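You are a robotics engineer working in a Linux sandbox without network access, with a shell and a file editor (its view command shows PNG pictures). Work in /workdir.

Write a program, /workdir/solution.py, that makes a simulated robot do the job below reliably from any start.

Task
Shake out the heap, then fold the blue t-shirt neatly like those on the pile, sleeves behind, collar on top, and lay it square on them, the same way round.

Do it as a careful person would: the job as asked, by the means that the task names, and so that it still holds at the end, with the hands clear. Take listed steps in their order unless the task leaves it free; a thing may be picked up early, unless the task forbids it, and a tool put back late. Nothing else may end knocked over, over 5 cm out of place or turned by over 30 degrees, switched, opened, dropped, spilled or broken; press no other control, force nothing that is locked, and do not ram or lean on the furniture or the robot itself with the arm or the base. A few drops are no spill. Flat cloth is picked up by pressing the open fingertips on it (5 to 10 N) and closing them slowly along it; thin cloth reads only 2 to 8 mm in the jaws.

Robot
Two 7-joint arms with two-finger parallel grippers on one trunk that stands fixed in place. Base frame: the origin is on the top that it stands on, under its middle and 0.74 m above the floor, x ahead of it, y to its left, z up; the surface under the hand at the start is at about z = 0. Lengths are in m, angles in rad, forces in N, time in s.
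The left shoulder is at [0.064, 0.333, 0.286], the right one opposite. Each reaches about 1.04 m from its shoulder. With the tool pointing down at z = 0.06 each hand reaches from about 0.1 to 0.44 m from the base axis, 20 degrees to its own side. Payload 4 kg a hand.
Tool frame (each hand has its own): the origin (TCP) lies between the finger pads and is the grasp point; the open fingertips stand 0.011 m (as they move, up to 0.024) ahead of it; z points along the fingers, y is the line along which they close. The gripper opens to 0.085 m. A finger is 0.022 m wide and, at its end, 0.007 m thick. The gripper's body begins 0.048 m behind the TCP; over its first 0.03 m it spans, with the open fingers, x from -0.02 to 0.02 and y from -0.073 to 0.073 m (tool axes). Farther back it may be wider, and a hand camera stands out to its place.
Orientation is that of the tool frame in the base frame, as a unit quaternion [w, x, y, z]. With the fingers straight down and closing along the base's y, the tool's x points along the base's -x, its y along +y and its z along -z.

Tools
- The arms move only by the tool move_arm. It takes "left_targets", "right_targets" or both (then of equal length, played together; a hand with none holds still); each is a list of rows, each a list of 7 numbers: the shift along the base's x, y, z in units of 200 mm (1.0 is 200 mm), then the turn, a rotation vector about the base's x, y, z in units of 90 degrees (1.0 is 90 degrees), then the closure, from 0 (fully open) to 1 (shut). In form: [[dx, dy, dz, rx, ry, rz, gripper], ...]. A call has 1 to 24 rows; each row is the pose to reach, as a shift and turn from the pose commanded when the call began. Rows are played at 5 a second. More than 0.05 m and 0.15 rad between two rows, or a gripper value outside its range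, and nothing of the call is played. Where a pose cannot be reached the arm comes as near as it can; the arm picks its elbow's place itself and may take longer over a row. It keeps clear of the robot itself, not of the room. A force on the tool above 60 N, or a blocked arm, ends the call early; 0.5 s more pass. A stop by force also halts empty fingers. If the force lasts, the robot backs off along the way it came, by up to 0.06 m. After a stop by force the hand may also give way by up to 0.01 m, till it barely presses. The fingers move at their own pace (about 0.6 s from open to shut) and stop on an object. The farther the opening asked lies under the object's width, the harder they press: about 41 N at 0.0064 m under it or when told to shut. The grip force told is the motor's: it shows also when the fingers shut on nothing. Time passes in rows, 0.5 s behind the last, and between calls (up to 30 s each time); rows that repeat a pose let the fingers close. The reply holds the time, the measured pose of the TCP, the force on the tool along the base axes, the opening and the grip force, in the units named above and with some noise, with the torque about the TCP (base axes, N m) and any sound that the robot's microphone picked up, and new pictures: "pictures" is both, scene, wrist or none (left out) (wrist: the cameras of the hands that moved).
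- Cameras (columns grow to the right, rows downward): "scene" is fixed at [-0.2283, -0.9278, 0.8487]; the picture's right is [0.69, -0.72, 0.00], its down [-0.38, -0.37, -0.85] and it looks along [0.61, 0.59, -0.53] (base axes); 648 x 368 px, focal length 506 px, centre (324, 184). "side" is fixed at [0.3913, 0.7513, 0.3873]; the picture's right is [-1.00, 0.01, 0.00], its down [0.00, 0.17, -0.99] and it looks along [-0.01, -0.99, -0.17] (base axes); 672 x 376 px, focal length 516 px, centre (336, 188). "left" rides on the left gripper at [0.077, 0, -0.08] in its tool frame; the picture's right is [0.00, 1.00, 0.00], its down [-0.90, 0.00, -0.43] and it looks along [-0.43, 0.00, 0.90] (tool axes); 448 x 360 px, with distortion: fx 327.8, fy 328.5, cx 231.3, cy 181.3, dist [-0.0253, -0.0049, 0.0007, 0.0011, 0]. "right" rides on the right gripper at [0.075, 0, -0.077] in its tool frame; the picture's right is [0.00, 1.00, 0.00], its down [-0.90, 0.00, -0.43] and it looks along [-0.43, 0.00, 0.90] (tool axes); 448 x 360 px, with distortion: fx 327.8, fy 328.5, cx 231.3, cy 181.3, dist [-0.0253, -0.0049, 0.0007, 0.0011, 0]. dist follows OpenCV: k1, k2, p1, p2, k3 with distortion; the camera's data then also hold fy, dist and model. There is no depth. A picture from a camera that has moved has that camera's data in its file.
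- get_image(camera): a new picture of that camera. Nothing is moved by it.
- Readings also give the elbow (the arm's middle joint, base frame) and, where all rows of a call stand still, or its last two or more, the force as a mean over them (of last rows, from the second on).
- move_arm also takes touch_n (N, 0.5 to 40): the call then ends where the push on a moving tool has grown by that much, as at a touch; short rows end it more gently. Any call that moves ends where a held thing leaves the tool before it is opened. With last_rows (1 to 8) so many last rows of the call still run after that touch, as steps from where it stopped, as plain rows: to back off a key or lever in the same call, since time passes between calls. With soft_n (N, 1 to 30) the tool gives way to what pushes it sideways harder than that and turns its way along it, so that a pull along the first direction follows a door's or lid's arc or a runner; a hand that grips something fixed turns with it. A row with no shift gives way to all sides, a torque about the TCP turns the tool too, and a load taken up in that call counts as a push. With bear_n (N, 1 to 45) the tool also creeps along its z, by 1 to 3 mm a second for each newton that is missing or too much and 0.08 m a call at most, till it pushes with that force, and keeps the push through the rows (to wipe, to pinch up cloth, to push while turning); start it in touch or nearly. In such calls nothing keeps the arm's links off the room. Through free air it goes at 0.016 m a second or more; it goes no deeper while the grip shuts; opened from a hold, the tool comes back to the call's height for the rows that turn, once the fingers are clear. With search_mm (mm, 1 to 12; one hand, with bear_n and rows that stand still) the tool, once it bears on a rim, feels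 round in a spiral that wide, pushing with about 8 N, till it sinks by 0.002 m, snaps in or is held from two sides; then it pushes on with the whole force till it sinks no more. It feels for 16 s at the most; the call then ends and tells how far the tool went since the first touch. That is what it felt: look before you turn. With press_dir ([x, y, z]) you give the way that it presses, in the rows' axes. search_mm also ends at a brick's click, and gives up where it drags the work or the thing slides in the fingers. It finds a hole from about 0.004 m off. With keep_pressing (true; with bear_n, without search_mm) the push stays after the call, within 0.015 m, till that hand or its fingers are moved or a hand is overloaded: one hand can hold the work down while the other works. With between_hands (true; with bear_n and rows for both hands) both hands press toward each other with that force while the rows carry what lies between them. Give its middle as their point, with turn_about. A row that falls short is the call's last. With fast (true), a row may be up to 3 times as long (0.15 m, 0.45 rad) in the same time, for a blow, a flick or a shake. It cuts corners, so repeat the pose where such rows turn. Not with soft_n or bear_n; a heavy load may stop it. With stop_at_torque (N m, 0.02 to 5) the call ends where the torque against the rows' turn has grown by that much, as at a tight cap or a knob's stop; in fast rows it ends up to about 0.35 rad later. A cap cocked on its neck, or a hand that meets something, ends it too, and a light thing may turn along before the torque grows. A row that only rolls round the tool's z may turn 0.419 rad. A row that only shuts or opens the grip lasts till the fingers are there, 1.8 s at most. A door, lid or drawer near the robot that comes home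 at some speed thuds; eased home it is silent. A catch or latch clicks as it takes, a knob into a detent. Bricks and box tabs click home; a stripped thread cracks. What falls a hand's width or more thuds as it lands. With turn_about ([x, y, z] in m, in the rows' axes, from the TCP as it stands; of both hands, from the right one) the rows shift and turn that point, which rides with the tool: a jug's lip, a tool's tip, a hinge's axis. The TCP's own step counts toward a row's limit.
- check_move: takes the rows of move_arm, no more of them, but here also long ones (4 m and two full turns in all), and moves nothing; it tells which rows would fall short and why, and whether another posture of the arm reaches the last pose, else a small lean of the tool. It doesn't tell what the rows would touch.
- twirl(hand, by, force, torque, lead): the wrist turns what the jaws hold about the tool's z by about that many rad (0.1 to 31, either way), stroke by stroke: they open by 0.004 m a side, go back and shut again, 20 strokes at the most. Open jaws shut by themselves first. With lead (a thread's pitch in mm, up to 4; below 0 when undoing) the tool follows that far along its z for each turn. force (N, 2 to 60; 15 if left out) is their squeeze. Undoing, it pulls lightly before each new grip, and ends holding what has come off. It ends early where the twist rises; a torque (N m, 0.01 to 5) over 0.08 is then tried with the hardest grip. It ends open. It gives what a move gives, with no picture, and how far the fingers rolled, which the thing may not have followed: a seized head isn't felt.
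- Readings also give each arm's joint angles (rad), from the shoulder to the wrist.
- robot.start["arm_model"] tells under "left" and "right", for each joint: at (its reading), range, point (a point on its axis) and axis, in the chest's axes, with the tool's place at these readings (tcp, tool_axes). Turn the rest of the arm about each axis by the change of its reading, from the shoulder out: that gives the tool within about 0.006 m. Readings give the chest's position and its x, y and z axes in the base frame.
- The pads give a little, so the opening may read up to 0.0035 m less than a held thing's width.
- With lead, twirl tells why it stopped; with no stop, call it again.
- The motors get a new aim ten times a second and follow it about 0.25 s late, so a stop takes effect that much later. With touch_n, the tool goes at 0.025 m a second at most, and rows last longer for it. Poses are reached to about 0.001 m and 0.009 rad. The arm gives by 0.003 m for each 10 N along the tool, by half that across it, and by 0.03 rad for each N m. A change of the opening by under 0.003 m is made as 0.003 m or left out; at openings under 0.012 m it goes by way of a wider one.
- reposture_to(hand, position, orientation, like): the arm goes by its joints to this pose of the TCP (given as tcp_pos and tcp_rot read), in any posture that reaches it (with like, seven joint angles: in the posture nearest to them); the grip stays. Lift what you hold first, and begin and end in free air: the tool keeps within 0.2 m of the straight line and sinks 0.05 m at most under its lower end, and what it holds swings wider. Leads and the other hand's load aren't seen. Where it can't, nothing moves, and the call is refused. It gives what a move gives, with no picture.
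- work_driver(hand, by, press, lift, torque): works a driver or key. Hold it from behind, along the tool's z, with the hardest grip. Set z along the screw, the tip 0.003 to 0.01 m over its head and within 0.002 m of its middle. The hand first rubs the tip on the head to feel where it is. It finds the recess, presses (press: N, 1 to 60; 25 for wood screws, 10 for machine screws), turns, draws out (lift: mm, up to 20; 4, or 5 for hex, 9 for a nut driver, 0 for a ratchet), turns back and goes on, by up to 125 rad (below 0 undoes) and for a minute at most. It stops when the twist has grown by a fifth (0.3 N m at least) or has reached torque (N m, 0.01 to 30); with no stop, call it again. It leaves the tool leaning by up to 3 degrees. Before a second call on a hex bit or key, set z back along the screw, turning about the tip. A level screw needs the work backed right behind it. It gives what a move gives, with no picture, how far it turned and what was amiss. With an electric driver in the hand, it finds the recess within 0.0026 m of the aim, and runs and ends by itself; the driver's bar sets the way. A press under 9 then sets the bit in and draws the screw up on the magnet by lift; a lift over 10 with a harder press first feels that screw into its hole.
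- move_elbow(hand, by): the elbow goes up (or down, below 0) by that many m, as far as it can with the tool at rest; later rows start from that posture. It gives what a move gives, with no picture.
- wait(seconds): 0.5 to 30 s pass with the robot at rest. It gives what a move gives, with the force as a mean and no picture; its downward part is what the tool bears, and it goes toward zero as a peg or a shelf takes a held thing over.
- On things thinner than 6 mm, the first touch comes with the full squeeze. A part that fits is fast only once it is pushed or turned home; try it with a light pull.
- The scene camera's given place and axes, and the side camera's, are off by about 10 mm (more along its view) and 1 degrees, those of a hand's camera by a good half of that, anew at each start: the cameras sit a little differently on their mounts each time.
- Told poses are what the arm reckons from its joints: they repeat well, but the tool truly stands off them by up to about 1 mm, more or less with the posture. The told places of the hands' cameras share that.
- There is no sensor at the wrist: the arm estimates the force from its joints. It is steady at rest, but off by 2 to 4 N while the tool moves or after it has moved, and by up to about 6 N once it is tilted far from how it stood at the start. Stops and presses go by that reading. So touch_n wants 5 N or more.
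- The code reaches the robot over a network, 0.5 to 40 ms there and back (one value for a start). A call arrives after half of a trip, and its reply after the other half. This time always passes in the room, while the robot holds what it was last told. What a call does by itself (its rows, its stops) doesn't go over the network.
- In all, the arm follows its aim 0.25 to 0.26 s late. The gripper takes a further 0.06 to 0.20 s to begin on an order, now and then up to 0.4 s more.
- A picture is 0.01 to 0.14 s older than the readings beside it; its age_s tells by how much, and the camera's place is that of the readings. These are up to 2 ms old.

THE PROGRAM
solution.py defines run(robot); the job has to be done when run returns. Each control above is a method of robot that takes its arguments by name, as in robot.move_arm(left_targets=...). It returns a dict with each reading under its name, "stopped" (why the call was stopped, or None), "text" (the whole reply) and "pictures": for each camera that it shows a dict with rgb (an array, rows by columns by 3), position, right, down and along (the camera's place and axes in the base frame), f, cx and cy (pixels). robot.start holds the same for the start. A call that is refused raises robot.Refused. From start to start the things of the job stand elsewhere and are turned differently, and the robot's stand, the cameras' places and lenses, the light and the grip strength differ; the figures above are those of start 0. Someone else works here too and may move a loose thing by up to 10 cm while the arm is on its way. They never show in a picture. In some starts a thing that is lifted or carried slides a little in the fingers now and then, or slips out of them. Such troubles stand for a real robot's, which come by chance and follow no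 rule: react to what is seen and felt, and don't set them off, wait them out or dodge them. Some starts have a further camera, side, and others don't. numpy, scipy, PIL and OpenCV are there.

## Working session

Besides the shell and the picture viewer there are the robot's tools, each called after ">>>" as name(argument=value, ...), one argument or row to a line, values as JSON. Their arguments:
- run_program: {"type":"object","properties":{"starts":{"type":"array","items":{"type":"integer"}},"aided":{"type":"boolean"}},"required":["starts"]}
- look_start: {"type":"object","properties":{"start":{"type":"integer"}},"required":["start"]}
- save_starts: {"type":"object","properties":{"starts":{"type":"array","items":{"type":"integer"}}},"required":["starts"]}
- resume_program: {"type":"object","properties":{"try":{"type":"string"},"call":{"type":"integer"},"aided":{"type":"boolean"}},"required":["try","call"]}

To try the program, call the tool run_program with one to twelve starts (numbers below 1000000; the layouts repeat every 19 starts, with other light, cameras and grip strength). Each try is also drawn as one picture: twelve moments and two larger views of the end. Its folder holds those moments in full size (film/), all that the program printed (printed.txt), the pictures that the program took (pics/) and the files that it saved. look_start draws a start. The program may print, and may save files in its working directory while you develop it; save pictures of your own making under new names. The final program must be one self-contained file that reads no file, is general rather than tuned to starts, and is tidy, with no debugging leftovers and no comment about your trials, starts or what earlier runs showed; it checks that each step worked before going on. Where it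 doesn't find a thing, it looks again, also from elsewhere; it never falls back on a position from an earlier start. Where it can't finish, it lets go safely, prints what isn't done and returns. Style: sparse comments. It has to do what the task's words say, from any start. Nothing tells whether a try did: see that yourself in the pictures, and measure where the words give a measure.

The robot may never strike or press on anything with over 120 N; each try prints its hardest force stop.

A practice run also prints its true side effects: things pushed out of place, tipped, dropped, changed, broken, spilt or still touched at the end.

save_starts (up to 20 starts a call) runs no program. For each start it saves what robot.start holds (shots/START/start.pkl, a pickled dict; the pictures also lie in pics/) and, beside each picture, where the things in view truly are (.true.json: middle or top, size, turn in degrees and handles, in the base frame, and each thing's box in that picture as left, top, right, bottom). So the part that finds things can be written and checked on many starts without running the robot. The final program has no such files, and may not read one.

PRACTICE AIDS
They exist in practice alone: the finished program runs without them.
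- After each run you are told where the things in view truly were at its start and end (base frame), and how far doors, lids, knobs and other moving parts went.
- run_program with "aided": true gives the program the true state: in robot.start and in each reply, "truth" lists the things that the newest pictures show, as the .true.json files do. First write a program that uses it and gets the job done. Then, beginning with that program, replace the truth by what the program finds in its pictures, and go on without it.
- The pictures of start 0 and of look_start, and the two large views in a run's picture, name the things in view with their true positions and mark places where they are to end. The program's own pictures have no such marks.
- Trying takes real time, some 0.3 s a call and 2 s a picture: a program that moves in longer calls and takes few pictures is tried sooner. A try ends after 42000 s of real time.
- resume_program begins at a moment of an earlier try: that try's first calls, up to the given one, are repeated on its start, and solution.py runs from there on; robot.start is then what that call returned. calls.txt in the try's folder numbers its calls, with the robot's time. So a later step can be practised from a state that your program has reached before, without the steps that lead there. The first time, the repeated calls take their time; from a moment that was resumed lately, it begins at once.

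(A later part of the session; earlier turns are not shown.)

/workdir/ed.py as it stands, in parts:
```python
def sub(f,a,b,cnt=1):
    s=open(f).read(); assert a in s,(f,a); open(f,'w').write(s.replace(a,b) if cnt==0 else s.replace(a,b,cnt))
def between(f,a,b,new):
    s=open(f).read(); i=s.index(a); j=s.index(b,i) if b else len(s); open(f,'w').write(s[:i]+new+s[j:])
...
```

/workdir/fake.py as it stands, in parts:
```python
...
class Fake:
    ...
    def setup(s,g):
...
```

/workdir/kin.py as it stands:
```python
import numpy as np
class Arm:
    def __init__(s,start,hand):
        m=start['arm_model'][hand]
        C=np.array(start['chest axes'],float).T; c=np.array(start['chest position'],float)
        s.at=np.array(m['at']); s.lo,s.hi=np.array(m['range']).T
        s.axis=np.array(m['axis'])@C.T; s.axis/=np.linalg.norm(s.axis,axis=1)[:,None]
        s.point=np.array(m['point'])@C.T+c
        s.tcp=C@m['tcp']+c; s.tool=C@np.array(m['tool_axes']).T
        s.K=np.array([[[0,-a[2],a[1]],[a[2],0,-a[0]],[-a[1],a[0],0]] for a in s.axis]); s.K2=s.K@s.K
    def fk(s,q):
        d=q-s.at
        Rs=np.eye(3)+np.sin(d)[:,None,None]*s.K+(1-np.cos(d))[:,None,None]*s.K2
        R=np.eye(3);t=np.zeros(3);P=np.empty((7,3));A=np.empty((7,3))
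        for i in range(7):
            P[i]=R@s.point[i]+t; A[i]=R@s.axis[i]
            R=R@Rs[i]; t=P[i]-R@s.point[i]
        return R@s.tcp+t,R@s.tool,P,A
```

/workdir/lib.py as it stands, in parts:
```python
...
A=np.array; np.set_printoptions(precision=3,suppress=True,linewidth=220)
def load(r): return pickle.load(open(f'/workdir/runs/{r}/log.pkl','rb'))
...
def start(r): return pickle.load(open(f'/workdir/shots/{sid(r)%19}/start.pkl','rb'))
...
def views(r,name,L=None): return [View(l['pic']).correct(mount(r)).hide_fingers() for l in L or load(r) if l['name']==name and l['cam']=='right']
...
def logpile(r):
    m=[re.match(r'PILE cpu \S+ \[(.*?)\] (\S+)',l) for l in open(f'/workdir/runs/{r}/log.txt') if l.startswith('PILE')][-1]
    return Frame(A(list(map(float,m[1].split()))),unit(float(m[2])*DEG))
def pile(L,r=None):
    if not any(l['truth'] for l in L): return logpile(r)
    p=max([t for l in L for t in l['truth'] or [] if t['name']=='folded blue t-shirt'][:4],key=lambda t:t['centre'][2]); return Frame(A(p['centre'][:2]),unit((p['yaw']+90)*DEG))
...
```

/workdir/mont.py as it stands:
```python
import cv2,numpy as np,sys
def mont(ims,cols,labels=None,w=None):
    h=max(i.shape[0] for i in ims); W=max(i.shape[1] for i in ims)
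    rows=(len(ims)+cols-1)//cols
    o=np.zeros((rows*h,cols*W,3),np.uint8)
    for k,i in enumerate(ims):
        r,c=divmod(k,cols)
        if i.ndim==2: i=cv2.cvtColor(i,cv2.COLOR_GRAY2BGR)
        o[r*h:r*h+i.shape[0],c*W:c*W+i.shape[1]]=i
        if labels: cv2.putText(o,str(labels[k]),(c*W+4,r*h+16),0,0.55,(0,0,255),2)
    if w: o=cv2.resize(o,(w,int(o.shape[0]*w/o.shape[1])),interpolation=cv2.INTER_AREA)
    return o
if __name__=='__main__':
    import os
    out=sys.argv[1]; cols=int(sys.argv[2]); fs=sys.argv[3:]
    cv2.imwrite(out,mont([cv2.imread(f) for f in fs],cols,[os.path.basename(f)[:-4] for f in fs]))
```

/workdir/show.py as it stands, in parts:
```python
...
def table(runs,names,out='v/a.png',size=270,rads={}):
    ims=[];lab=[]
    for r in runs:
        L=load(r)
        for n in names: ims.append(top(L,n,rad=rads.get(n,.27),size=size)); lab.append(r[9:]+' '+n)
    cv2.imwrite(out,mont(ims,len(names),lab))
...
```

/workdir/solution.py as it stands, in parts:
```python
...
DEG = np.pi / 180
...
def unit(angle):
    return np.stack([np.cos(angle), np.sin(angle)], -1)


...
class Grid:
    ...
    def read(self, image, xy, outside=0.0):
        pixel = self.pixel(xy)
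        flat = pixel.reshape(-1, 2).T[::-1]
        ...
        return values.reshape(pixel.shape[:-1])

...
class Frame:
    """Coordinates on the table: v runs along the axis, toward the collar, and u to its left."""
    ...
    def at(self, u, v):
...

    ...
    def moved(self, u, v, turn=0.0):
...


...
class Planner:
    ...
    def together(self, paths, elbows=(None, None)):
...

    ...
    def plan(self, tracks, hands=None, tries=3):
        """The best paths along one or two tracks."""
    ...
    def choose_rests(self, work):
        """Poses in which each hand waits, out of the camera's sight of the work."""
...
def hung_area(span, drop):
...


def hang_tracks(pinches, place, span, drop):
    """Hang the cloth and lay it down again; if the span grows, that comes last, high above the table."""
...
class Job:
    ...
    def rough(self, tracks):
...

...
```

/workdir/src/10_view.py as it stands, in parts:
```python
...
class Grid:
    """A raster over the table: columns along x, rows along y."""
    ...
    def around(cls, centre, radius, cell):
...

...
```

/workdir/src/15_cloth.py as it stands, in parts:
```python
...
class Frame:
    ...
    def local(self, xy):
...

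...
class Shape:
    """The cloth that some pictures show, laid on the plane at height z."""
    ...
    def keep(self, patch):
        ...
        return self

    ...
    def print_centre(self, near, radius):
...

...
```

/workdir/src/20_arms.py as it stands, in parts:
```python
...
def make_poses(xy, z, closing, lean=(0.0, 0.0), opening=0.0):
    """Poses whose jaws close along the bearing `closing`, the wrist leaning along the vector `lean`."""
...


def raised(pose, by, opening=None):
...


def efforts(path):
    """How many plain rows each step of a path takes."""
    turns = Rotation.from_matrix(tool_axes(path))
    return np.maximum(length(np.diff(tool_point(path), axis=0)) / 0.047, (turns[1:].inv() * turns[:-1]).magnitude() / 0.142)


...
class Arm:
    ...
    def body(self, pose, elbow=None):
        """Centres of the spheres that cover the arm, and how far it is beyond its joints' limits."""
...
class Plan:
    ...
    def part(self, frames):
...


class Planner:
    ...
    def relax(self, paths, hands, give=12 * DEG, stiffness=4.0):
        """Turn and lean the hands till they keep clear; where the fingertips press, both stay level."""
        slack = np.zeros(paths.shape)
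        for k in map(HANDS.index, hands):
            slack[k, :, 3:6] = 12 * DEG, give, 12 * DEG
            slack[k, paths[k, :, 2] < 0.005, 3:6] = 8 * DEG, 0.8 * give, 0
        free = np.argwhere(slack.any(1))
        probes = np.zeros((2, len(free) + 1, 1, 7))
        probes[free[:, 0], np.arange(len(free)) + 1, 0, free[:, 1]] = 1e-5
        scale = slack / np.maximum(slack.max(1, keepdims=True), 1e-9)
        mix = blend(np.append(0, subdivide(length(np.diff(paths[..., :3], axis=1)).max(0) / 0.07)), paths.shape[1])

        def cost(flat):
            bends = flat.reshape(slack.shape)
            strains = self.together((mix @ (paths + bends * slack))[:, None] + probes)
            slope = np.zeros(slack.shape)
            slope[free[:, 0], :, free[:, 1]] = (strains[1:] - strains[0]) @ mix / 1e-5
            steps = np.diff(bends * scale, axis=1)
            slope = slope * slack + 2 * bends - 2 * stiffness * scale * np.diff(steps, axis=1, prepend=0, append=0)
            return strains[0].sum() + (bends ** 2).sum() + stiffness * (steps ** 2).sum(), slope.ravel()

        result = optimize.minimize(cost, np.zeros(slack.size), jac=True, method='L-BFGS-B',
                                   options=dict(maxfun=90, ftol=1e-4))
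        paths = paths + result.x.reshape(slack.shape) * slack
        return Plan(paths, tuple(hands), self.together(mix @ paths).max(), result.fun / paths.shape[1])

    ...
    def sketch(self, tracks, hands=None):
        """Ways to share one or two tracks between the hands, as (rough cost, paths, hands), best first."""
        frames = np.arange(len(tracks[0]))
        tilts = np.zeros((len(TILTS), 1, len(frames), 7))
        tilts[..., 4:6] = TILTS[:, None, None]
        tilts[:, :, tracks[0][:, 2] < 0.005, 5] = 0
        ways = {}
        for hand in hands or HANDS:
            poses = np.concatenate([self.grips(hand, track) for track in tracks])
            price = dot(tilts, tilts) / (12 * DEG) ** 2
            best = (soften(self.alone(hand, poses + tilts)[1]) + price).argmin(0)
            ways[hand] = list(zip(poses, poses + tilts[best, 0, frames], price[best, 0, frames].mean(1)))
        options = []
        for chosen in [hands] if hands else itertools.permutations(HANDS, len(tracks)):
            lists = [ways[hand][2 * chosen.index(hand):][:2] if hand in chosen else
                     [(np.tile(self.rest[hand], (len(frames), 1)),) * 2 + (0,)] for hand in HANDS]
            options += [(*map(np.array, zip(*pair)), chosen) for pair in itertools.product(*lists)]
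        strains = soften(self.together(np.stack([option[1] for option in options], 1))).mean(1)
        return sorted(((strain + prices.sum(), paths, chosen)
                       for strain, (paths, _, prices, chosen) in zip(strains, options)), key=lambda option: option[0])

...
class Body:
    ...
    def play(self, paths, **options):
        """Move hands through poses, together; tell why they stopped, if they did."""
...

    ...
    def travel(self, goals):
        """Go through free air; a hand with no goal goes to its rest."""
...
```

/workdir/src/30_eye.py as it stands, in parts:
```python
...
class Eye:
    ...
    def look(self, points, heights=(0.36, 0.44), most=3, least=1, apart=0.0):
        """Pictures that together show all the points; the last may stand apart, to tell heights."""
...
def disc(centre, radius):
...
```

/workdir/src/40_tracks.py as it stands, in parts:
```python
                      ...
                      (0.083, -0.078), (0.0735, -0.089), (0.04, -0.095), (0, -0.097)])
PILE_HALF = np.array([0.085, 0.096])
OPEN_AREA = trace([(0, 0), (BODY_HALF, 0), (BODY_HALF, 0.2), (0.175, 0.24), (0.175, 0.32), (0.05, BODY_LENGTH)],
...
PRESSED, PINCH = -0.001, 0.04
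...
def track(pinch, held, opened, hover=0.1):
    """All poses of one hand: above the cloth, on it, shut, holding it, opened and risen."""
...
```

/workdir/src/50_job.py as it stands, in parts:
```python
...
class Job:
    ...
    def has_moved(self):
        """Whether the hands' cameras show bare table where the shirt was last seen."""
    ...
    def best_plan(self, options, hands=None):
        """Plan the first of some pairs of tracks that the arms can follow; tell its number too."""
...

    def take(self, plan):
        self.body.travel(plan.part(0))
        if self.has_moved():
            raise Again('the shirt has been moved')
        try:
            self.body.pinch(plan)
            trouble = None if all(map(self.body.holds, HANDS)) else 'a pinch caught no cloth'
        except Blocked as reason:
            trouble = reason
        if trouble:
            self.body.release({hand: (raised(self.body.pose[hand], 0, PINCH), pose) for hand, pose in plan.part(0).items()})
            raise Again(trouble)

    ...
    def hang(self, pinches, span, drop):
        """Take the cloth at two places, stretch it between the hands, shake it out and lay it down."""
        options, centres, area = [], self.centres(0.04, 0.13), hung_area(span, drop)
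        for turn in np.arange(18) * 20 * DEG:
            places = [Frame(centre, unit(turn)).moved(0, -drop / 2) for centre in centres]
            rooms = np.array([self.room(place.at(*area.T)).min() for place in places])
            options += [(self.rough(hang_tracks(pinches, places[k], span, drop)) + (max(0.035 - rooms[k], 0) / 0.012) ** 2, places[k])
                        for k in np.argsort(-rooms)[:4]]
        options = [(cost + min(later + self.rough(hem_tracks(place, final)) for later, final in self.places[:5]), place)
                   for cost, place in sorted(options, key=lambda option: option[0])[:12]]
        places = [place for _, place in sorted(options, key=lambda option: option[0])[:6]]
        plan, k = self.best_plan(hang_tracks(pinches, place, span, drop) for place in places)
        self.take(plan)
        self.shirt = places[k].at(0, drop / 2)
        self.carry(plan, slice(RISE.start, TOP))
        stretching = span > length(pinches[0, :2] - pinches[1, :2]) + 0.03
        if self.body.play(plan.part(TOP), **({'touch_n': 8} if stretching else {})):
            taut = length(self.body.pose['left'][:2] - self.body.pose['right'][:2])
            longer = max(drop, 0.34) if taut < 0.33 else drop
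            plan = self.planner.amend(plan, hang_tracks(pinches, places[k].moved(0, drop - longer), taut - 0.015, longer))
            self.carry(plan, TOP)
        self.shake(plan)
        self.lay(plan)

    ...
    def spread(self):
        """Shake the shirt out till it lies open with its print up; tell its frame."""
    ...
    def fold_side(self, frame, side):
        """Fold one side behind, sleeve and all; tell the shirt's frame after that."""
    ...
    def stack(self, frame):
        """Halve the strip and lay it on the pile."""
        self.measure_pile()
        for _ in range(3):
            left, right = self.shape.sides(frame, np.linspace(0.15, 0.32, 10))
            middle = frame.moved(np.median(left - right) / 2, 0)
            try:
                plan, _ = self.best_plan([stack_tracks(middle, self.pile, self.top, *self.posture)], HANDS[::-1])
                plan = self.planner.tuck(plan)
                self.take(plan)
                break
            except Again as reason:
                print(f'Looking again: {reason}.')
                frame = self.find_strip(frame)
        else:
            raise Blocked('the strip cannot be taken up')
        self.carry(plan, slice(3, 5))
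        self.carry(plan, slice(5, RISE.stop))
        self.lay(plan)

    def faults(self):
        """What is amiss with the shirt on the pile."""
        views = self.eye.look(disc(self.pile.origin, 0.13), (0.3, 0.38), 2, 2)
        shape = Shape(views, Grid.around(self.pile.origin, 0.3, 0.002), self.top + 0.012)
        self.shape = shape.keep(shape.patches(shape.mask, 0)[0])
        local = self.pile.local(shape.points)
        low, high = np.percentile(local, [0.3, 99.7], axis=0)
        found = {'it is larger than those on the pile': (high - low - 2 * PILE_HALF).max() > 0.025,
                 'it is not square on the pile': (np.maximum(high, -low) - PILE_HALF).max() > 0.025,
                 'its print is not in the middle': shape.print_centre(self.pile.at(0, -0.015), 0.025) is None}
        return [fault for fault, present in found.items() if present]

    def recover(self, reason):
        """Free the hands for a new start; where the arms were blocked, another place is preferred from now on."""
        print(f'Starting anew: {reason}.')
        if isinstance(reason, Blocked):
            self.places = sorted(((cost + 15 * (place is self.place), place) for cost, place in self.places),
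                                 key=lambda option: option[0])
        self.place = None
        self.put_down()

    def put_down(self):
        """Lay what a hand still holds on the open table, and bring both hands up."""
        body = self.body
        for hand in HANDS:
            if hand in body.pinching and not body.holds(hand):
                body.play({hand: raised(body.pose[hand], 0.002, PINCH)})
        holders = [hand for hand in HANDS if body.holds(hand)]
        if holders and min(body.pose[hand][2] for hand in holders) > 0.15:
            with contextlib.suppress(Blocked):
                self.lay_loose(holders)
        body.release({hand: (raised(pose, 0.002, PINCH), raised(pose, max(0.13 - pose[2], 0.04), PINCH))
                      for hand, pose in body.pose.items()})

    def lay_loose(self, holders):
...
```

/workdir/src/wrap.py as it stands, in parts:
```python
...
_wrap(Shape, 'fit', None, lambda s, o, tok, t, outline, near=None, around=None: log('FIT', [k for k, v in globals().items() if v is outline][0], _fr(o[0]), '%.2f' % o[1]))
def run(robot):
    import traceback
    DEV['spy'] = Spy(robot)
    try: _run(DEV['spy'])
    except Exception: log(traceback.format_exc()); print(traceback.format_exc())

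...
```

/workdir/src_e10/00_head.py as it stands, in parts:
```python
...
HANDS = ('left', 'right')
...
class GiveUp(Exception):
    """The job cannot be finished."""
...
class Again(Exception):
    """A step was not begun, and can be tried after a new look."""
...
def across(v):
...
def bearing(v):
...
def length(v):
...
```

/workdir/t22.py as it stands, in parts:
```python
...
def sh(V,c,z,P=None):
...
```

```bash
cd /workdir; cat > t41.py <<'E'
from lib import *
from t22 import sh
np.set_printoptions(precision=0)
for r in sys.argv[1:]:
    L=load(r); P=logpile(r); V=views(r,'end',L)
    if not V: continue
    S=sh(V,P.origin,.06); q=P.local(S.points); lg=S.print_centre(P.origin,.08)
    lo,l2,h2,hi=np.percentile(q,[.05,2,98,99.95],axis=0)*1e3
    rect=cv2.minAreaRect(q.astype('f4')); 
    print(r[:3],r[9:],'size',hi-lo,'lo',lo,'hi',hi,'out',l2-lo,hi-h2,'fill %.2f %.2f'%(len(q)*4/np.prod(hi-lo),len(q)*4e-6/np.prod(rect[1])),'turn %.1f'%((rect[2]+45)%90-45),'print',P.local(lg)*1e3 if lg is not None else None)
for r in sys.argv[1:4]:
    L=load(r); P=logpile(r); S=sh(views(r,'pile',L),P.origin,.03);q=P.local(S.points)
    lo,l2,h2,hi=np.percentile(q,[.05,2,98,99.95],axis=0)*1e3; print('pile size',hi-lo,'out',l2-lo,hi-h2,'fill %.2f'%(len(q)*4/np.prod(hi-lo)),P.local(S.print_centre(P.origin,.08))*1e3)
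E
python3 t41.py $(ls runs | grep -E '^01[4-9]|^02') 2>&1 | cut -c1-200
```

```text
014 570 size [181. 197.] lo [ -83. -101.] hi [98. 96.] out [6. 6.] [11. 10.] fill 0.88 0.87 turn -2.1 print [  3. -14.]
014 571 size [176. 201.] lo [ -84. -102.] hi [91. 99.] out [5. 6.] [9. 9.] fill 0.91 0.90 turn -0.9 print [-4. -7.]
014 572 size [176. 196.] lo [ -82. -101.] hi [94. 95.] out [5. 5.] [ 9. 12.] fill 0.89 0.88 turn -2.3 print [ -1. -14.]
014 573 size [173. 193.] lo [ -90. -106.] hi [83. 87.] out [8. 6.] [9. 9.] fill 0.90 0.90 turn 3.3 print [ -0. -28.]
014 574 size [177. 195.] lo [-83. -99.] hi [94. 96.] out [5. 5.] [11. 11.] fill 0.89 0.88 turn -1.5 print [-3. -9.]
014 577 size [113.  87.] lo [14. -8.] hi [127.  79.] out [9. 6.] [3. 8.] fill 0.63 0.69 turn -44.3 print None
014 579 size [175. 196.] lo [-87. -99.] hi [89. 97.] out [7. 6.] [8. 9.] fill 0.91 0.90 turn -0.3 print [-4. -7.]
014 582 size [192. 197.] lo [-102. -100.] hi [90. 97.] out [11.  6.] [ 9. 11.] fill 0.87 0.85 turn -1.8 print [  0. -10.]
014 585 size [182. 200.] lo [ -77. -104.] hi [105.  96.] out [4. 5.] [11. 11.] fill 0.89 0.88 turn -1.7 print [  1. -14.]
014 587 size [184. 206.] lo [ -86. -100.] hi [ 99. 105.] out [6. 5.] [12. 12.] fill 0.87 0.86 turn -3.4 print [  1. -13.]
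014 588 size [192. 209.] lo [ -79. -114.] hi [113.  95.] out [5. 7.] [12. 13.] fill 0.84 0.85 turn -9.4 print [  7. -23.]
015 589 size [185. 207.] lo [ -81. -105.] hi [104. 102.] out [6. 7.] [12.  9.] fill 0.88 0.86 turn -1.3 print [ 7. -5.]
015 590 size [177. 203.] lo [ -91. -100.] hi [ 86. 103.] out [8. 5.] [ 9. 10.] fill 0.90 0.89 turn -0.1 print [-7. -7.]
015 592 size [192. 197.] lo [ -99. -102.] hi [93. 95.] out [11.  6.] [ 9. 11.] fill 0.87 0.86 turn 0.2 print [  1. -12.]
015 593 size [181. 194.] lo [ -87. -102.] hi [94. 92.] out [6. 7.] [10. 11.] fill 0.89 0.89 turn -3.1 print [ -2. -14.]
015 596 size [194. 194.] lo [ -93. -102.] hi [101.  92.] out [8. 6.] [11. 10.] fill 0.87 0.86 turn 0.3 print [ -1. -18.]
015 597 size [178. 198.] lo [ -83. -102.] hi [95. 95.] out [6. 6.] [11. 12.] fill 0.88 0.89 turn -3.1 print [  6. -15.]
015 598 size [184. 196.] lo [-96. -99.] hi [88. 97.] out [9. 6.] [10. 11.] fill 0.88 0.87 turn -3.2 print [-3. -9.]
015 601 size [175. 198.] lo [-87. -97.] hi [ 89. 101.] out [8. 5.] [ 8. 10.] fill 0.90 0.89 turn -1.5 print [-1. -6.]
015 604 size [192. 206.] lo [ -86. -103.] hi [106. 103.] out [7. 6.] [11. 10.] fill 0.88 0.86 turn 1.1 print [-0. -4.]
015 605 size [174. 195.] lo [-92. -96.] hi [81. 98.] out [8. 5.] [6. 9.] fill 0.91 0.90 turn -0.2 print [-6. -6.]
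015 606 size [177. 199.] lo [-85. -99.] hi [ 92. 101.] out [6. 7.] [ 9. 10.] fill 0.90 0.88 turn -3.8 print [ 3. -3.]
015 607 size [202. 200.] lo [ -91. -104.] hi [111.  96.] out [10.  6.] [13. 13.] fill 0.83 0.84 turn -7.2 print [  4. -20.]
016 596 size [184. 192.] lo [ -93. -104.] hi [91. 89.] out [8. 7.] [11.  9.] fill 0.87 0.85 turn -1.3 print [  0. -22.]
017 596 size [186. 189.] lo [ -97. -104.] hi [89. 85.] out [11.  5.] [9. 8.] fill 0.88 0.87 turn -0.0 print [ -7. -20.]
018 589 size [182. 208.] lo [ -82. -107.] hi [100. 101.] out [6. 6.] [10. 11.] fill 0.88 0.87 turn -2.5 print [ 4. -9.]
019 589 size [170. 204.] lo [ -83. -104.] hi [ 87. 100.] out [6. 6.] [ 8. 10.] fill 0.91 0.89 turn -0.2 print [  2. -10.]
020 596 size [188. 195.] lo [-101. -105.] hi [87. 91.] out [12.  8.] [ 9. 10.] fill 0.85 0.84 turn 3.3 print [ -9. -19.]
021 589 size [167. 212.] lo [ -86. -106.] hi [ 81. 106.] out [ 7. 10.] [ 5. 11.] fill 0.89 0.91 turn 5.0 print [-5. -7.]
pile size [170. 187.] out [5. 6.] [7. 8.] fill 0.93 [ -2. -19.]
pile size [172. 189.] out [5. 6.] [6. 9.] fill 0.93 [ -4. -17.]
pile size [171. 188.] out [5. 6.] [7. 8.] fill 0.93 [ -5. -19.]
```

```bash
cd /workdir; cat > t42.py <<'E'
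# explore first hang in layout 6
import os,pickle,sys,time,numpy as np
os.chdir('/tmp/dry/6'); os.environ['SID']='6'; sys.path.insert(0,'/workdir')
from fake import Fake
g={'__name__':'x'}; exec(open('/workdir/solution.py').read(),g); f=Fake(6); f.setup(g)
globals().update({k:v for k,v in g.items() if k[0]!='_'})
class Stop(Exception): pass
def hang(job,pinches,span,drop):
    pickle.dump(dict(pinches=pinches,span=span,drop=drop,pile=(job.pile.origin,job.pile.axis),top=job.top,wall=job.planner.wall,clutter=job.clutter,places=[(c,p.origin,p.axis) for c,p in job.places]),open('/tmp/l6.pkl','wb')); raise SystemExit
g['Job'].hang=hang
g['run'](f)
E
python3 t42.py; cat > t43.py <<'E'
from lib import *
D=pickle.load(open('/tmp/l6.pkl','rb')); print(D)
class Rb: start=start('x_start6')
job=Job(Rb); job.pile=Frame(*D['pile']); job.top=D['top']; job.planner.wall=D['wall']; job.planner.choose_rests(job.work)
pinches,span,drop=D['pinches'],D['span'],D['drop']
if __name__=='__main__':
  centres,area=job.centres(.03,.12),hung_area(span,drop); O=[]
  for turn in np.arange(24)*15*DEG:
    places=[Frame(c,unit(turn)).moved(0,-drop/2) for c in centres]
    rooms=A([job.room(p.at(*area.T)).min() for p in places])
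    o=[(job.rough(hang_tracks(pinches,places[k],span,drop)),rooms[k],k) for k in np.argsort(-rooms)[:25] if rooms[k]>-.01]
    if not o: continue
    c,room,k=min(o); p=job.planner.plan(hang_tracks(pinches,places[k],span,drop))
    print('%.0f'%(turn/DEG),len(o),centres[k],'rough %.1f room %.3f strain %.1f'%(c,room,p.strain),p.hands,job.planner.together(p.paths).round().astype(int),flush=True)
E
python3 t43.py
```

```text
{'pinches': array([[ 0.184, -0.091, -0.001,  4.82 ,  0.   ,  0.   ,  0.04 ],
       [ 0.206, -0.285, -0.001,  1.678,  0.   ,  0.   ,  0.04 ]]), 'span': 0.42, 'drop': 0.27, 'pile': (array([-0.137, -0.381]), array([ 1.   , -0.007])), 'top': np.float64(0.039736350479065825), 'wall': (array([ 1.   , -0.009]), np.float64(0.396)), 'clutter': [], 'places': [(np.float64(55.83349497986305), array([ 0.23 , -0.163]), array([0., 1.]))]}
0 24 [ 0.23 -0.03] rough 10.2 room -0.010 strain 2.7 ('left', 'right') [0 0 0 0 0 0 0 3 0 0 0 0 3 3 2]
15 1 [0.2  0.15] rough 23.5 room -0.005 strain 634.1 ('left', 'right') [0 1 1 0 0 0 0 5 0 1 0 0 1 5 2]
45 3 [ 0.17 -0.15] rough 33.1 room -0.005 strain 126.8 ('left', 'right') [  0   1   1   0   0   0  14   0   0   0   0  19 107 127 113]
60 1 [ 0.17 -0.15] rough 39.8 room -0.007 strain 216.2 ('left', 'right') [  0   0   1   0   0   0   0   0   0   0  36 102 199 216 131]
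105 10 [0.2  0.15] rough 53.9 room 0.006 strain 611.8 ('right', 'left') [  0   1   1   3   0   0   0 611 606 612  30   1   0   0   0]
120 8 [0.17 0.15] rough 41.6 room 0.001 strain 457.9 ('right', 'left') [  0   1   1   2   0   0   0 451 446 458   7   0   0   0   0]
135 11 [0.17 0.15] rough 44.8 room 0.007 strain 616.5 ('right', 'left') [  0   1   1   1   0   0   0 551 585 617   9   0   0   0   0]
150 7 [ 0.2  -0.09] rough 52.0 room -0.002 strain 1098.9 ('right', 'left') [   0    1    1    1    0    3   87 1094 1095 1099    0    0    0    0    0]
165 2 [ 0.2  -0.09] rough 45.1 room -0.006 strain 268.9 ('right', 'left') [  0   1   1   1   0  12  26 252 254 269   0   0   0   1   0]
180 7 [ 0.23 -0.  ] rough 40.5 room 0.010 strain 190.8 ('right', 'left') [ 15   7   2   1   0  73 152 133 161 191   0   0   0   0   0]
195 2 [0.2  0.09] rough 47.3 room -0.006 strain 311.0 ('right', 'left') [  0   9  63   8   0   4  34 282 284 311   0   0   0   0   0]
210 7 [0.2  0.09] rough 54.3 room -0.001 strain 1131.8 ('right', 'left') [   0   12   65    4    0    1   80 1109 1116 1132    0    0    0    0    0]
225 11 [0.17 0.12] rough 57.0 room 0.000 strain 575.5 ('right', 'left') [  0  10  63   7   0   1   0 563 564 575   0   0   3   0   0]
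240 8 [ 0.17 -0.15] rough 48.4 room 0.001 strain 493.6 ('right', 'left') [  0  11  61   7   0   0   0 485 481 494  17   0   0   4   0]
255 13 [ 0.2  -0.09] rough 53.9 room -0.010 strain 685.5 ('left', 'right') [  0   0   0   0   0   0   0 672 669 685  27   0   0   0   0]
300 1 [0.17 0.15] rough 30.1 room -0.007 strain 228.6 ('left', 'right') [  0   0   0   0   0   0   0   0   0   0  38  88 169 229 141]
315 3 [0.17 0.15] rough 20.2 room -0.005 strain 97.8 ('left', 'right') [ 0  0  0  0  0  0 13  0  0  0  0 11 83 98 86]
345 1 [ 0.2  -0.15] rough 22.7 room -0.005 strain 632.0 ('left', 'right') [0 0 0 0 0 0 0 6 0 1 0 0 1 5 2]
```

```bash
cd /workdir; cat > e15.py <<'E'
from ed import *
sub(J,'''                        for k in np.argsort(-rooms)[:4]]''','''                        for k in np.argsort(0.1 * length(centres - self.work) - rooms)[:5]]''')
# pressing frames
sub(R,"slack[k, paths[k, :, 2] < 0.005, 3:6]","slack[k, lowest(paths[k]), 3:6]")
sub(R,"tilts[:, :, tracks[0][:, 2] < 0.005, 5] = 0","tilts[:, :, lowest(tracks[0]), 5] = 0")
sub(R,"def efforts(path):",'''def lowest(path):
    return path[:, 2] < path[:, 2].min() + 0.005


def efforts(path):''')
sub(J,"all(map(self.body.holds, HANDS))","all(map(self.body.holds, plan.hands))",0)
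between(J,"    def take(self, plan):","        try:\n            self.body.pinch",'''    def take(self, plan):
        self.body.travel(plan.part(0))
        if self.has_moved():
            raise Again('the shirt has been moved')
''')
between(J,"    def faults(self):","    def recover(",'''    def faults(self):
        """What is amiss with the shirt on the pile."""
        views = self.eye.look(disc(self.pile.origin, 0.13), (0.3, 0.38), 2, 2)
        shape = Shape(views, Grid.around(self.pile.origin, 0.3, 0.002), self.top + 0.02)
        patches = shape.patches(shape.mask, 0.01)
        if not patches:
            raise GiveUp('the pile is not to be seen')
        self.shape = shape.keep(patches[0])
        local = self.pile.local(shape.points)
        low, high = np.percentile(local, [0.1, 99.9], axis=0)
        found = {'it is larger than those below': (high - low - PILE_SIZE).max() > 0.021,
                 'it reaches over their edges': (np.maximum(high, -low) - PILE_SIZE / 2).max() > 0.021,
                 'it is not square': len(local) * shape.grid.cell ** 2 < 0.845 * np.prod(high - low),
                 'its print is out of place': shape.print_centre(self.pile.at(0, -0.012), 0.02) is None}
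        return [fault for fault, present in found.items() if present]

    def take_back(self):
        """Lift the shirt off the pile by its collar and lay it on the table."""
        pinch = make_poses(self.pile.at(0, 0.05), self.top + 0.004, bearing(across(self.pile.axis)), opening=PINCH)
        held = raised(pinch, np.array([0.15, 0.3, 0.42]), 0)
        plan, _ = self.best_plan([[track(pinch, held, held[-1])]], ('right',))
        for _ in range(3):
            try:
                self.take(plan)
                break
            except Again:
                plan.paths[:, 1:3, 2] -= 0.002
        else:
            raise GiveUp('the shirt cannot be taken off the pile again')
        self.undone = 'the shirt is not folded or stacked'
        self.body.play(plan.part(slice(3, 6)))
        self.put_down()

''')
sub(T,"PILE_HALF = np.array([0.085, 0.096])","PILE_HALF, PILE_SIZE = np.array([0.085, 0.096]), np.array([0.18, 0.2])")
between(J,"        for _ in range(3):\n            try:\n                frame = self.spread()","def run(robot)",'''        for left in range(3, -1, -1):
            try:
                frame = self.spread()
                self.undone = 'the shirt is not folded or stacked'
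                frame = self.fold_side(self.fold_side(frame, -1), 1)
                self.undone = 'the shirt is not stacked'
                self.stack(frame)
                self.undone = 'the shirt on the pile has not been checked'
                faults = self.faults()
                self.undone = faults and 'the shirt lies on the pile, but ' + ' and '.join(faults)
                if not faults or left < 2 or self.rounds < 5:
                    return
                print(f'Folding it anew: {self.undone}.')
                self.take_back()
            except (Mishap, Blocked) as reason:
                self.recover(reason)
        raise GiveUp('the folds do not hold')


''')
E
python3 e15.py; grep -n "def drape" -A24 src/40_tracks.py | head -5; sed -i "s/^def run(robot):/_wrap(Job, 'take_back', lambda s: _action('back'))\ndef run(robot):/" src/wrap.py; sh mk.sh; python3 fake.py 6 2>&1 | uniq | cut -c1-200; grep -v '^#' /tmp/dry/6/log.txt | cut -c1-200 | head -60
```

```text
32:def drape(pinches, end, rise, lay, lean=(0, 0), splay=(0, 0), smooth=False):
33-    """Lift the cloth by two pinches and lay it down, moving along the axis of `end` up to its origin.
34-
35-    The first pinch ends on the left. `rise` holds (share of the way, height, span), `lay` (way to go, height).
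36-    """
Starting anew: the hands cannot follow the way that the cloth must go.
Stopped: the shirt does not come to lie open.
Not done: the shirt is not shaken out, folded or stacked.
6 6 sim 207 s cpu 72 {'rep': 23, 'gap': (0.059, 10)} []
FIT PILE_OUTLINE [-0.139 -0.381] -0.8 1.00
SURVEY cpu 1.1 [-0.139 -0.381] -0.8 [ 0.176 -0.189] (array([ 1.   , -0.009]), np.float64(0.396)) []
FIT PILE_OUTLINE [-0.137 -0.381] -0.4 1.00
PILE cpu 0.7 [-0.137 -0.381] -0.4 0.039736350479065825 [-0.    -0.     0.004 -0.    -0.    -0.   ]
PLACES cpu 1.8 [10. 30.] [('51.8', '[ 0.23  -0.163] 90.0')]
SEEN cpu 0.6 [ 0.19  -0.186] area 0.0258 [-0.    -0.     0.004 -0.    -0.    -0.   ]
FIT OPEN_OUTLINE None 0.00
FIT HEM_OUTLINE [ 0.18  -0.278] 44.8 0.49
ACTION s1
HANG [ 0.184 -0.091  0.206 -0.285] 0.42 0.27
RAISE best_plan Blocked('the hands cannot follow the way that the cloth must go')
RAISE hang Blocked('the hands cannot follow the way that the cloth must go')
ACTION down
SEEN cpu 0.5 [ 0.19  -0.186] area 0.0257 [-0.    -0.001  0.004  0.001 -0.    -0.   ]
FIT OPEN_OUTLINE None 0.00
FIT HEM_OUTLINE [ 0.181 -0.28 ] 45.5 0.50
ACTION s1_2
HANG [ 0.186 -0.092  0.208 -0.286] 0.42 0.27
RAISE best_plan Blocked('the hands cannot follow the way that the cloth must go')
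RAISE hang Blocked('the hands cannot follow the way that the cloth must go')
ACTION down_2
SEEN cpu 0.5 [ 0.19  -0.186] area 0.0257 [ 0.    -0.001  0.004  0.002  0.     0.   ]
FIT OPEN_OUTLINE None 0.00
FIT HEM_OUTLINE [ 0.18  -0.279] 45.8 0.53
ACTION s1_3
HANG [ 0.21  -0.09   0.206 -0.284] 0.42 0.27
RAISE best_plan Blocked('the hands cannot follow the way that the cloth must go')
RAISE hang Blocked('the hands cannot follow the way that the cloth must go')
ACTION down_3
SEEN cpu 0.5 [ 0.19  -0.186] area 0.0257 [ 0.    -0.001  0.004  0.002  0.     0.   ]
FIT OPEN_OUTLINE None 0.00
FIT HEM_OUTLINE [ 0.181 -0.28 ] 45.7 0.51
ACTION s1_4
HANG [ 0.186 -0.092  0.208 -0.286] 0.42 0.27
RAISE best_plan Blocked('the hands cannot follow the way that the cloth must go')
RAISE hang Blocked('the hands cannot follow the way that the cloth must go')
ACTION down_4
SEEN cpu 0.5 [ 0.19  -0.186] area 0.0257 [ 0.    -0.001  0.004  0.002  0.     0.   ]
FIT OPEN_OUTLINE None 0.00
FIT HEM_OUTLINE [ 0.18  -0.279] 45.8 0.53
ACTION s1_5
HANG [ 0.21  -0.09   0.206 -0.284] 0.42 0.27
RAISE best_plan Blocked('the hands cannot follow the way that the cloth must go')
RAISE hang Blocked('the hands cannot follow the way that the cloth must go')
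ACTION down_5
SEEN cpu 0.5 [ 0.19  -0.186] area 0.0257 [ 0.    -0.001  0.004  0.002  0.     0.   ]
FIT OPEN_OUTLINE None 0.00
FIT HEM_OUTLINE [ 0.18 -0.28] 45.7 0.51
ACTION s1_6
HANG [ 0.186 -0.092  0.208 -0.286] 0.42 0.27
RAISE best_plan Blocked('the hands cannot follow the way that the cloth must go')
RAISE hang Blocked('the hands cannot follow the way that the cloth must go')
ACTION down_6
SEEN cpu 0.5 [ 0.19  -0.186] area 0.0257 [ 0.    -0.001  0.004  0.002  0.     0.   ]
FIT OPEN_OUTLINE None 0.00
FIT HEM_OUTLINE [ 0.181 -0.281] 46.4 0.50
ACTION s1_7
HANG [ 0.21  -0.09   0.206 -0.284] 0.42 0.27
RAISE best_plan Blocked('the hands cannot follow the way that the cloth must go')
RAISE hang Blocked('the hands cannot follow the way that the cloth must go')
```

```bash
cd /workdir; cat > t44.py <<'E'
from t43 import *
centres,area=job.centres(.02,.12),hung_area(span,drop)
for turn in A([0])*DEG:
    places=[Frame(c,unit(turn)).moved(0,-drop/2) for c in centres]
    rooms=A([job.room(p.at(*area.T)).min() for p in places])
    for k in np.argsort(.1*length(centres-job.work)-rooms)[:24]:
        p=job.planner.plan(hang_tracks(pinches,places[k],span,drop))
        print('%.0f'%(turn/DEG),centres[k],'rough %.1f room %.3f strain %.1f'%(job.rough(hang_tracks(pinches,places[k],span,drop)),rooms[k],p.strain),p.hands,job.planner.together(p.paths).round().astype(int),flush=True)
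E
python3 t44.py
```

```text
{'pinches': array([[ 0.184, -0.091, -0.001,  4.82 ,  0.   ,  0.   ,  0.04 ],
       [ 0.206, -0.285, -0.001,  1.678,  0.   ,  0.   ,  0.04 ]]), 'span': 0.42, 'drop': 0.27, 'pile': (array([-0.137, -0.381]), array([ 1.   , -0.007])), 'top': np.float64(0.039736350479065825), 'wall': (array([ 1.   , -0.009]), np.float64(0.396)), 'clutter': [], 'places': [(np.float64(55.83349497986305), array([ 0.23 , -0.163]), array([0., 1.]))]}
0 [0.24 0.02] rough 11.7 room 0.002 strain 22.7 ('left', 'right') [ 0  1  1  0  0  0  0  1  0  0  0  0  4 23  7]
0 [ 0.24 -0.02] rough 11.1 room 0.002 strain 31.3 ('left', 'right') [ 0  0  0  0  0  0  0  1  0  0  0  0  4 31  8]
0 [ 0.24 -0.  ] rough 12.2 room 0.000 strain 26.2 ('left', 'right') [ 0  1  1  0  0  0  0  0  0  0  0  0  5 26  7]
0 [ 0.24 -0.04] rough 11.4 room 0.001 strain 27.9 ('left', 'right') [ 0  1  1  0  0  0  0  8  0  0  0  0  4 28  9]
0 [0.24 0.04] rough 12.1 room 0.001 strain 23.1 ('left', 'right') [ 0  1  1  0  0  0  0  7  0  0  0  0  6 23  7]
0 [0.24 0.08] rough 12.3 room 0.003 strain 76.0 ('left', 'right') [ 0  1  1  0  0  0  0 29  0 76  0  0  3 28  8]
0 [ 0.24 -0.08] rough 13.5 room 0.003 strain 76.3 ('left', 'right') [ 0  0  0  0  0  0  0 29  0 76  0  0  6 46 12]
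0 [0.24 0.06] rough 12.2 room 0.000 strain 34.3 ('left', 'right') [ 0  1  1  0  0  0  0 18  0 14  0  0  4 34  7]
0 [ 0.24 -0.06] rough 13.0 room 0.000 strain 43.9 ('left', 'right') [ 0  0  1  0  0  0  0 16  0 11  0  0  6 44 11]
0 [ 0.24 -0.1 ] rough 14.3 room 0.000 strain 296.9 ('left', 'right') [  0   1   1   0   0   0   0  48   3 297   0   0   6  47  13]
0 [0.24 0.1 ] rough 13.0 room 0.000 strain 299.6 ('left', 'right') [  0   0   0   0   0   0   0  48   3 300   0   0   3  38   7]
0 [ 0.26 -0.  ] rough 14.5 room -0.008 strain 261.1 ('left', 'right') [  0   2   1   0   0   0   0   0   0   0   0   3 120 261  87]
0 [0.24 0.12] rough 13.0 room 0.001 strain 545.7 ('left', 'right') [  0   0   0   0   0   0   3  67   2 546   0   2   8  26   7]
0 [ 0.24 -0.12] rough 14.6 room 0.001 strain 544.7 ('left', 'right') [  0   2   1   0   0   0   3  67   2 545   0   3  11  60  19]
0 [0.26 0.02] rough 15.3 room -0.008 strain 261.9 ('left', 'right') [  0   1   1   0   0   0   0   1   0   0   0   3 119 262  81]
0 [ 0.24 -0.14] rough 14.3 room 0.002 strain 292.1 ('left', 'right') [  0   1   1   0   0   0  26  63   1 292   0   0   3  13   9]
0 [0.24 0.14] rough 12.7 room 0.002 strain 290.0 ('left', 'right') [  0   0   0   0   0   0  27  62   1 290   0   0   3  15   6]
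0 [ 0.26 -0.02] rough 14.8 room -0.008 strain 255.0 ('left', 'right') [  0   0   0   0   0   0   0   1   0   0   0   3 118 255  77]
0 [0.26 0.04] rough 14.8 room -0.007 strain 260.4 ('left', 'right') [  0   1   1   0   0   0   0   6   0   0   0   4 118 260  78]
0 [ 0.26 -0.04] rough 14.6 room -0.008 strain 261.4 ('left', 'right') [  0   0   1   0   0   0   0   6   0   0   0   4 120 261  81]
0 [0.26 0.06] rough 14.5 room -0.007 strain 257.5 ('left', 'right') [  0   1   1   0   0   0   0  15   0  11   0   3 116 257  77]
0 [ 0.26 -0.06] rough 15.4 room -0.008 strain 268.1 ('left', 'right') [  0   0   1   0   0   0   0  15   0  10   0   4 124 268  90]
0 [0.26 0.08] rough 14.5 room -0.007 strain 248.5 ('left', 'right') [  0   1   1   0   0   0   0  28   0  74   0   4 113 249  81]
0 [ 0.26 -0.08] rough 15.6 room -0.008 strain 273.7 ('left', 'right') [  0   0   1   0   0   0   0  28   0  73   0   4 128 274 101]
```

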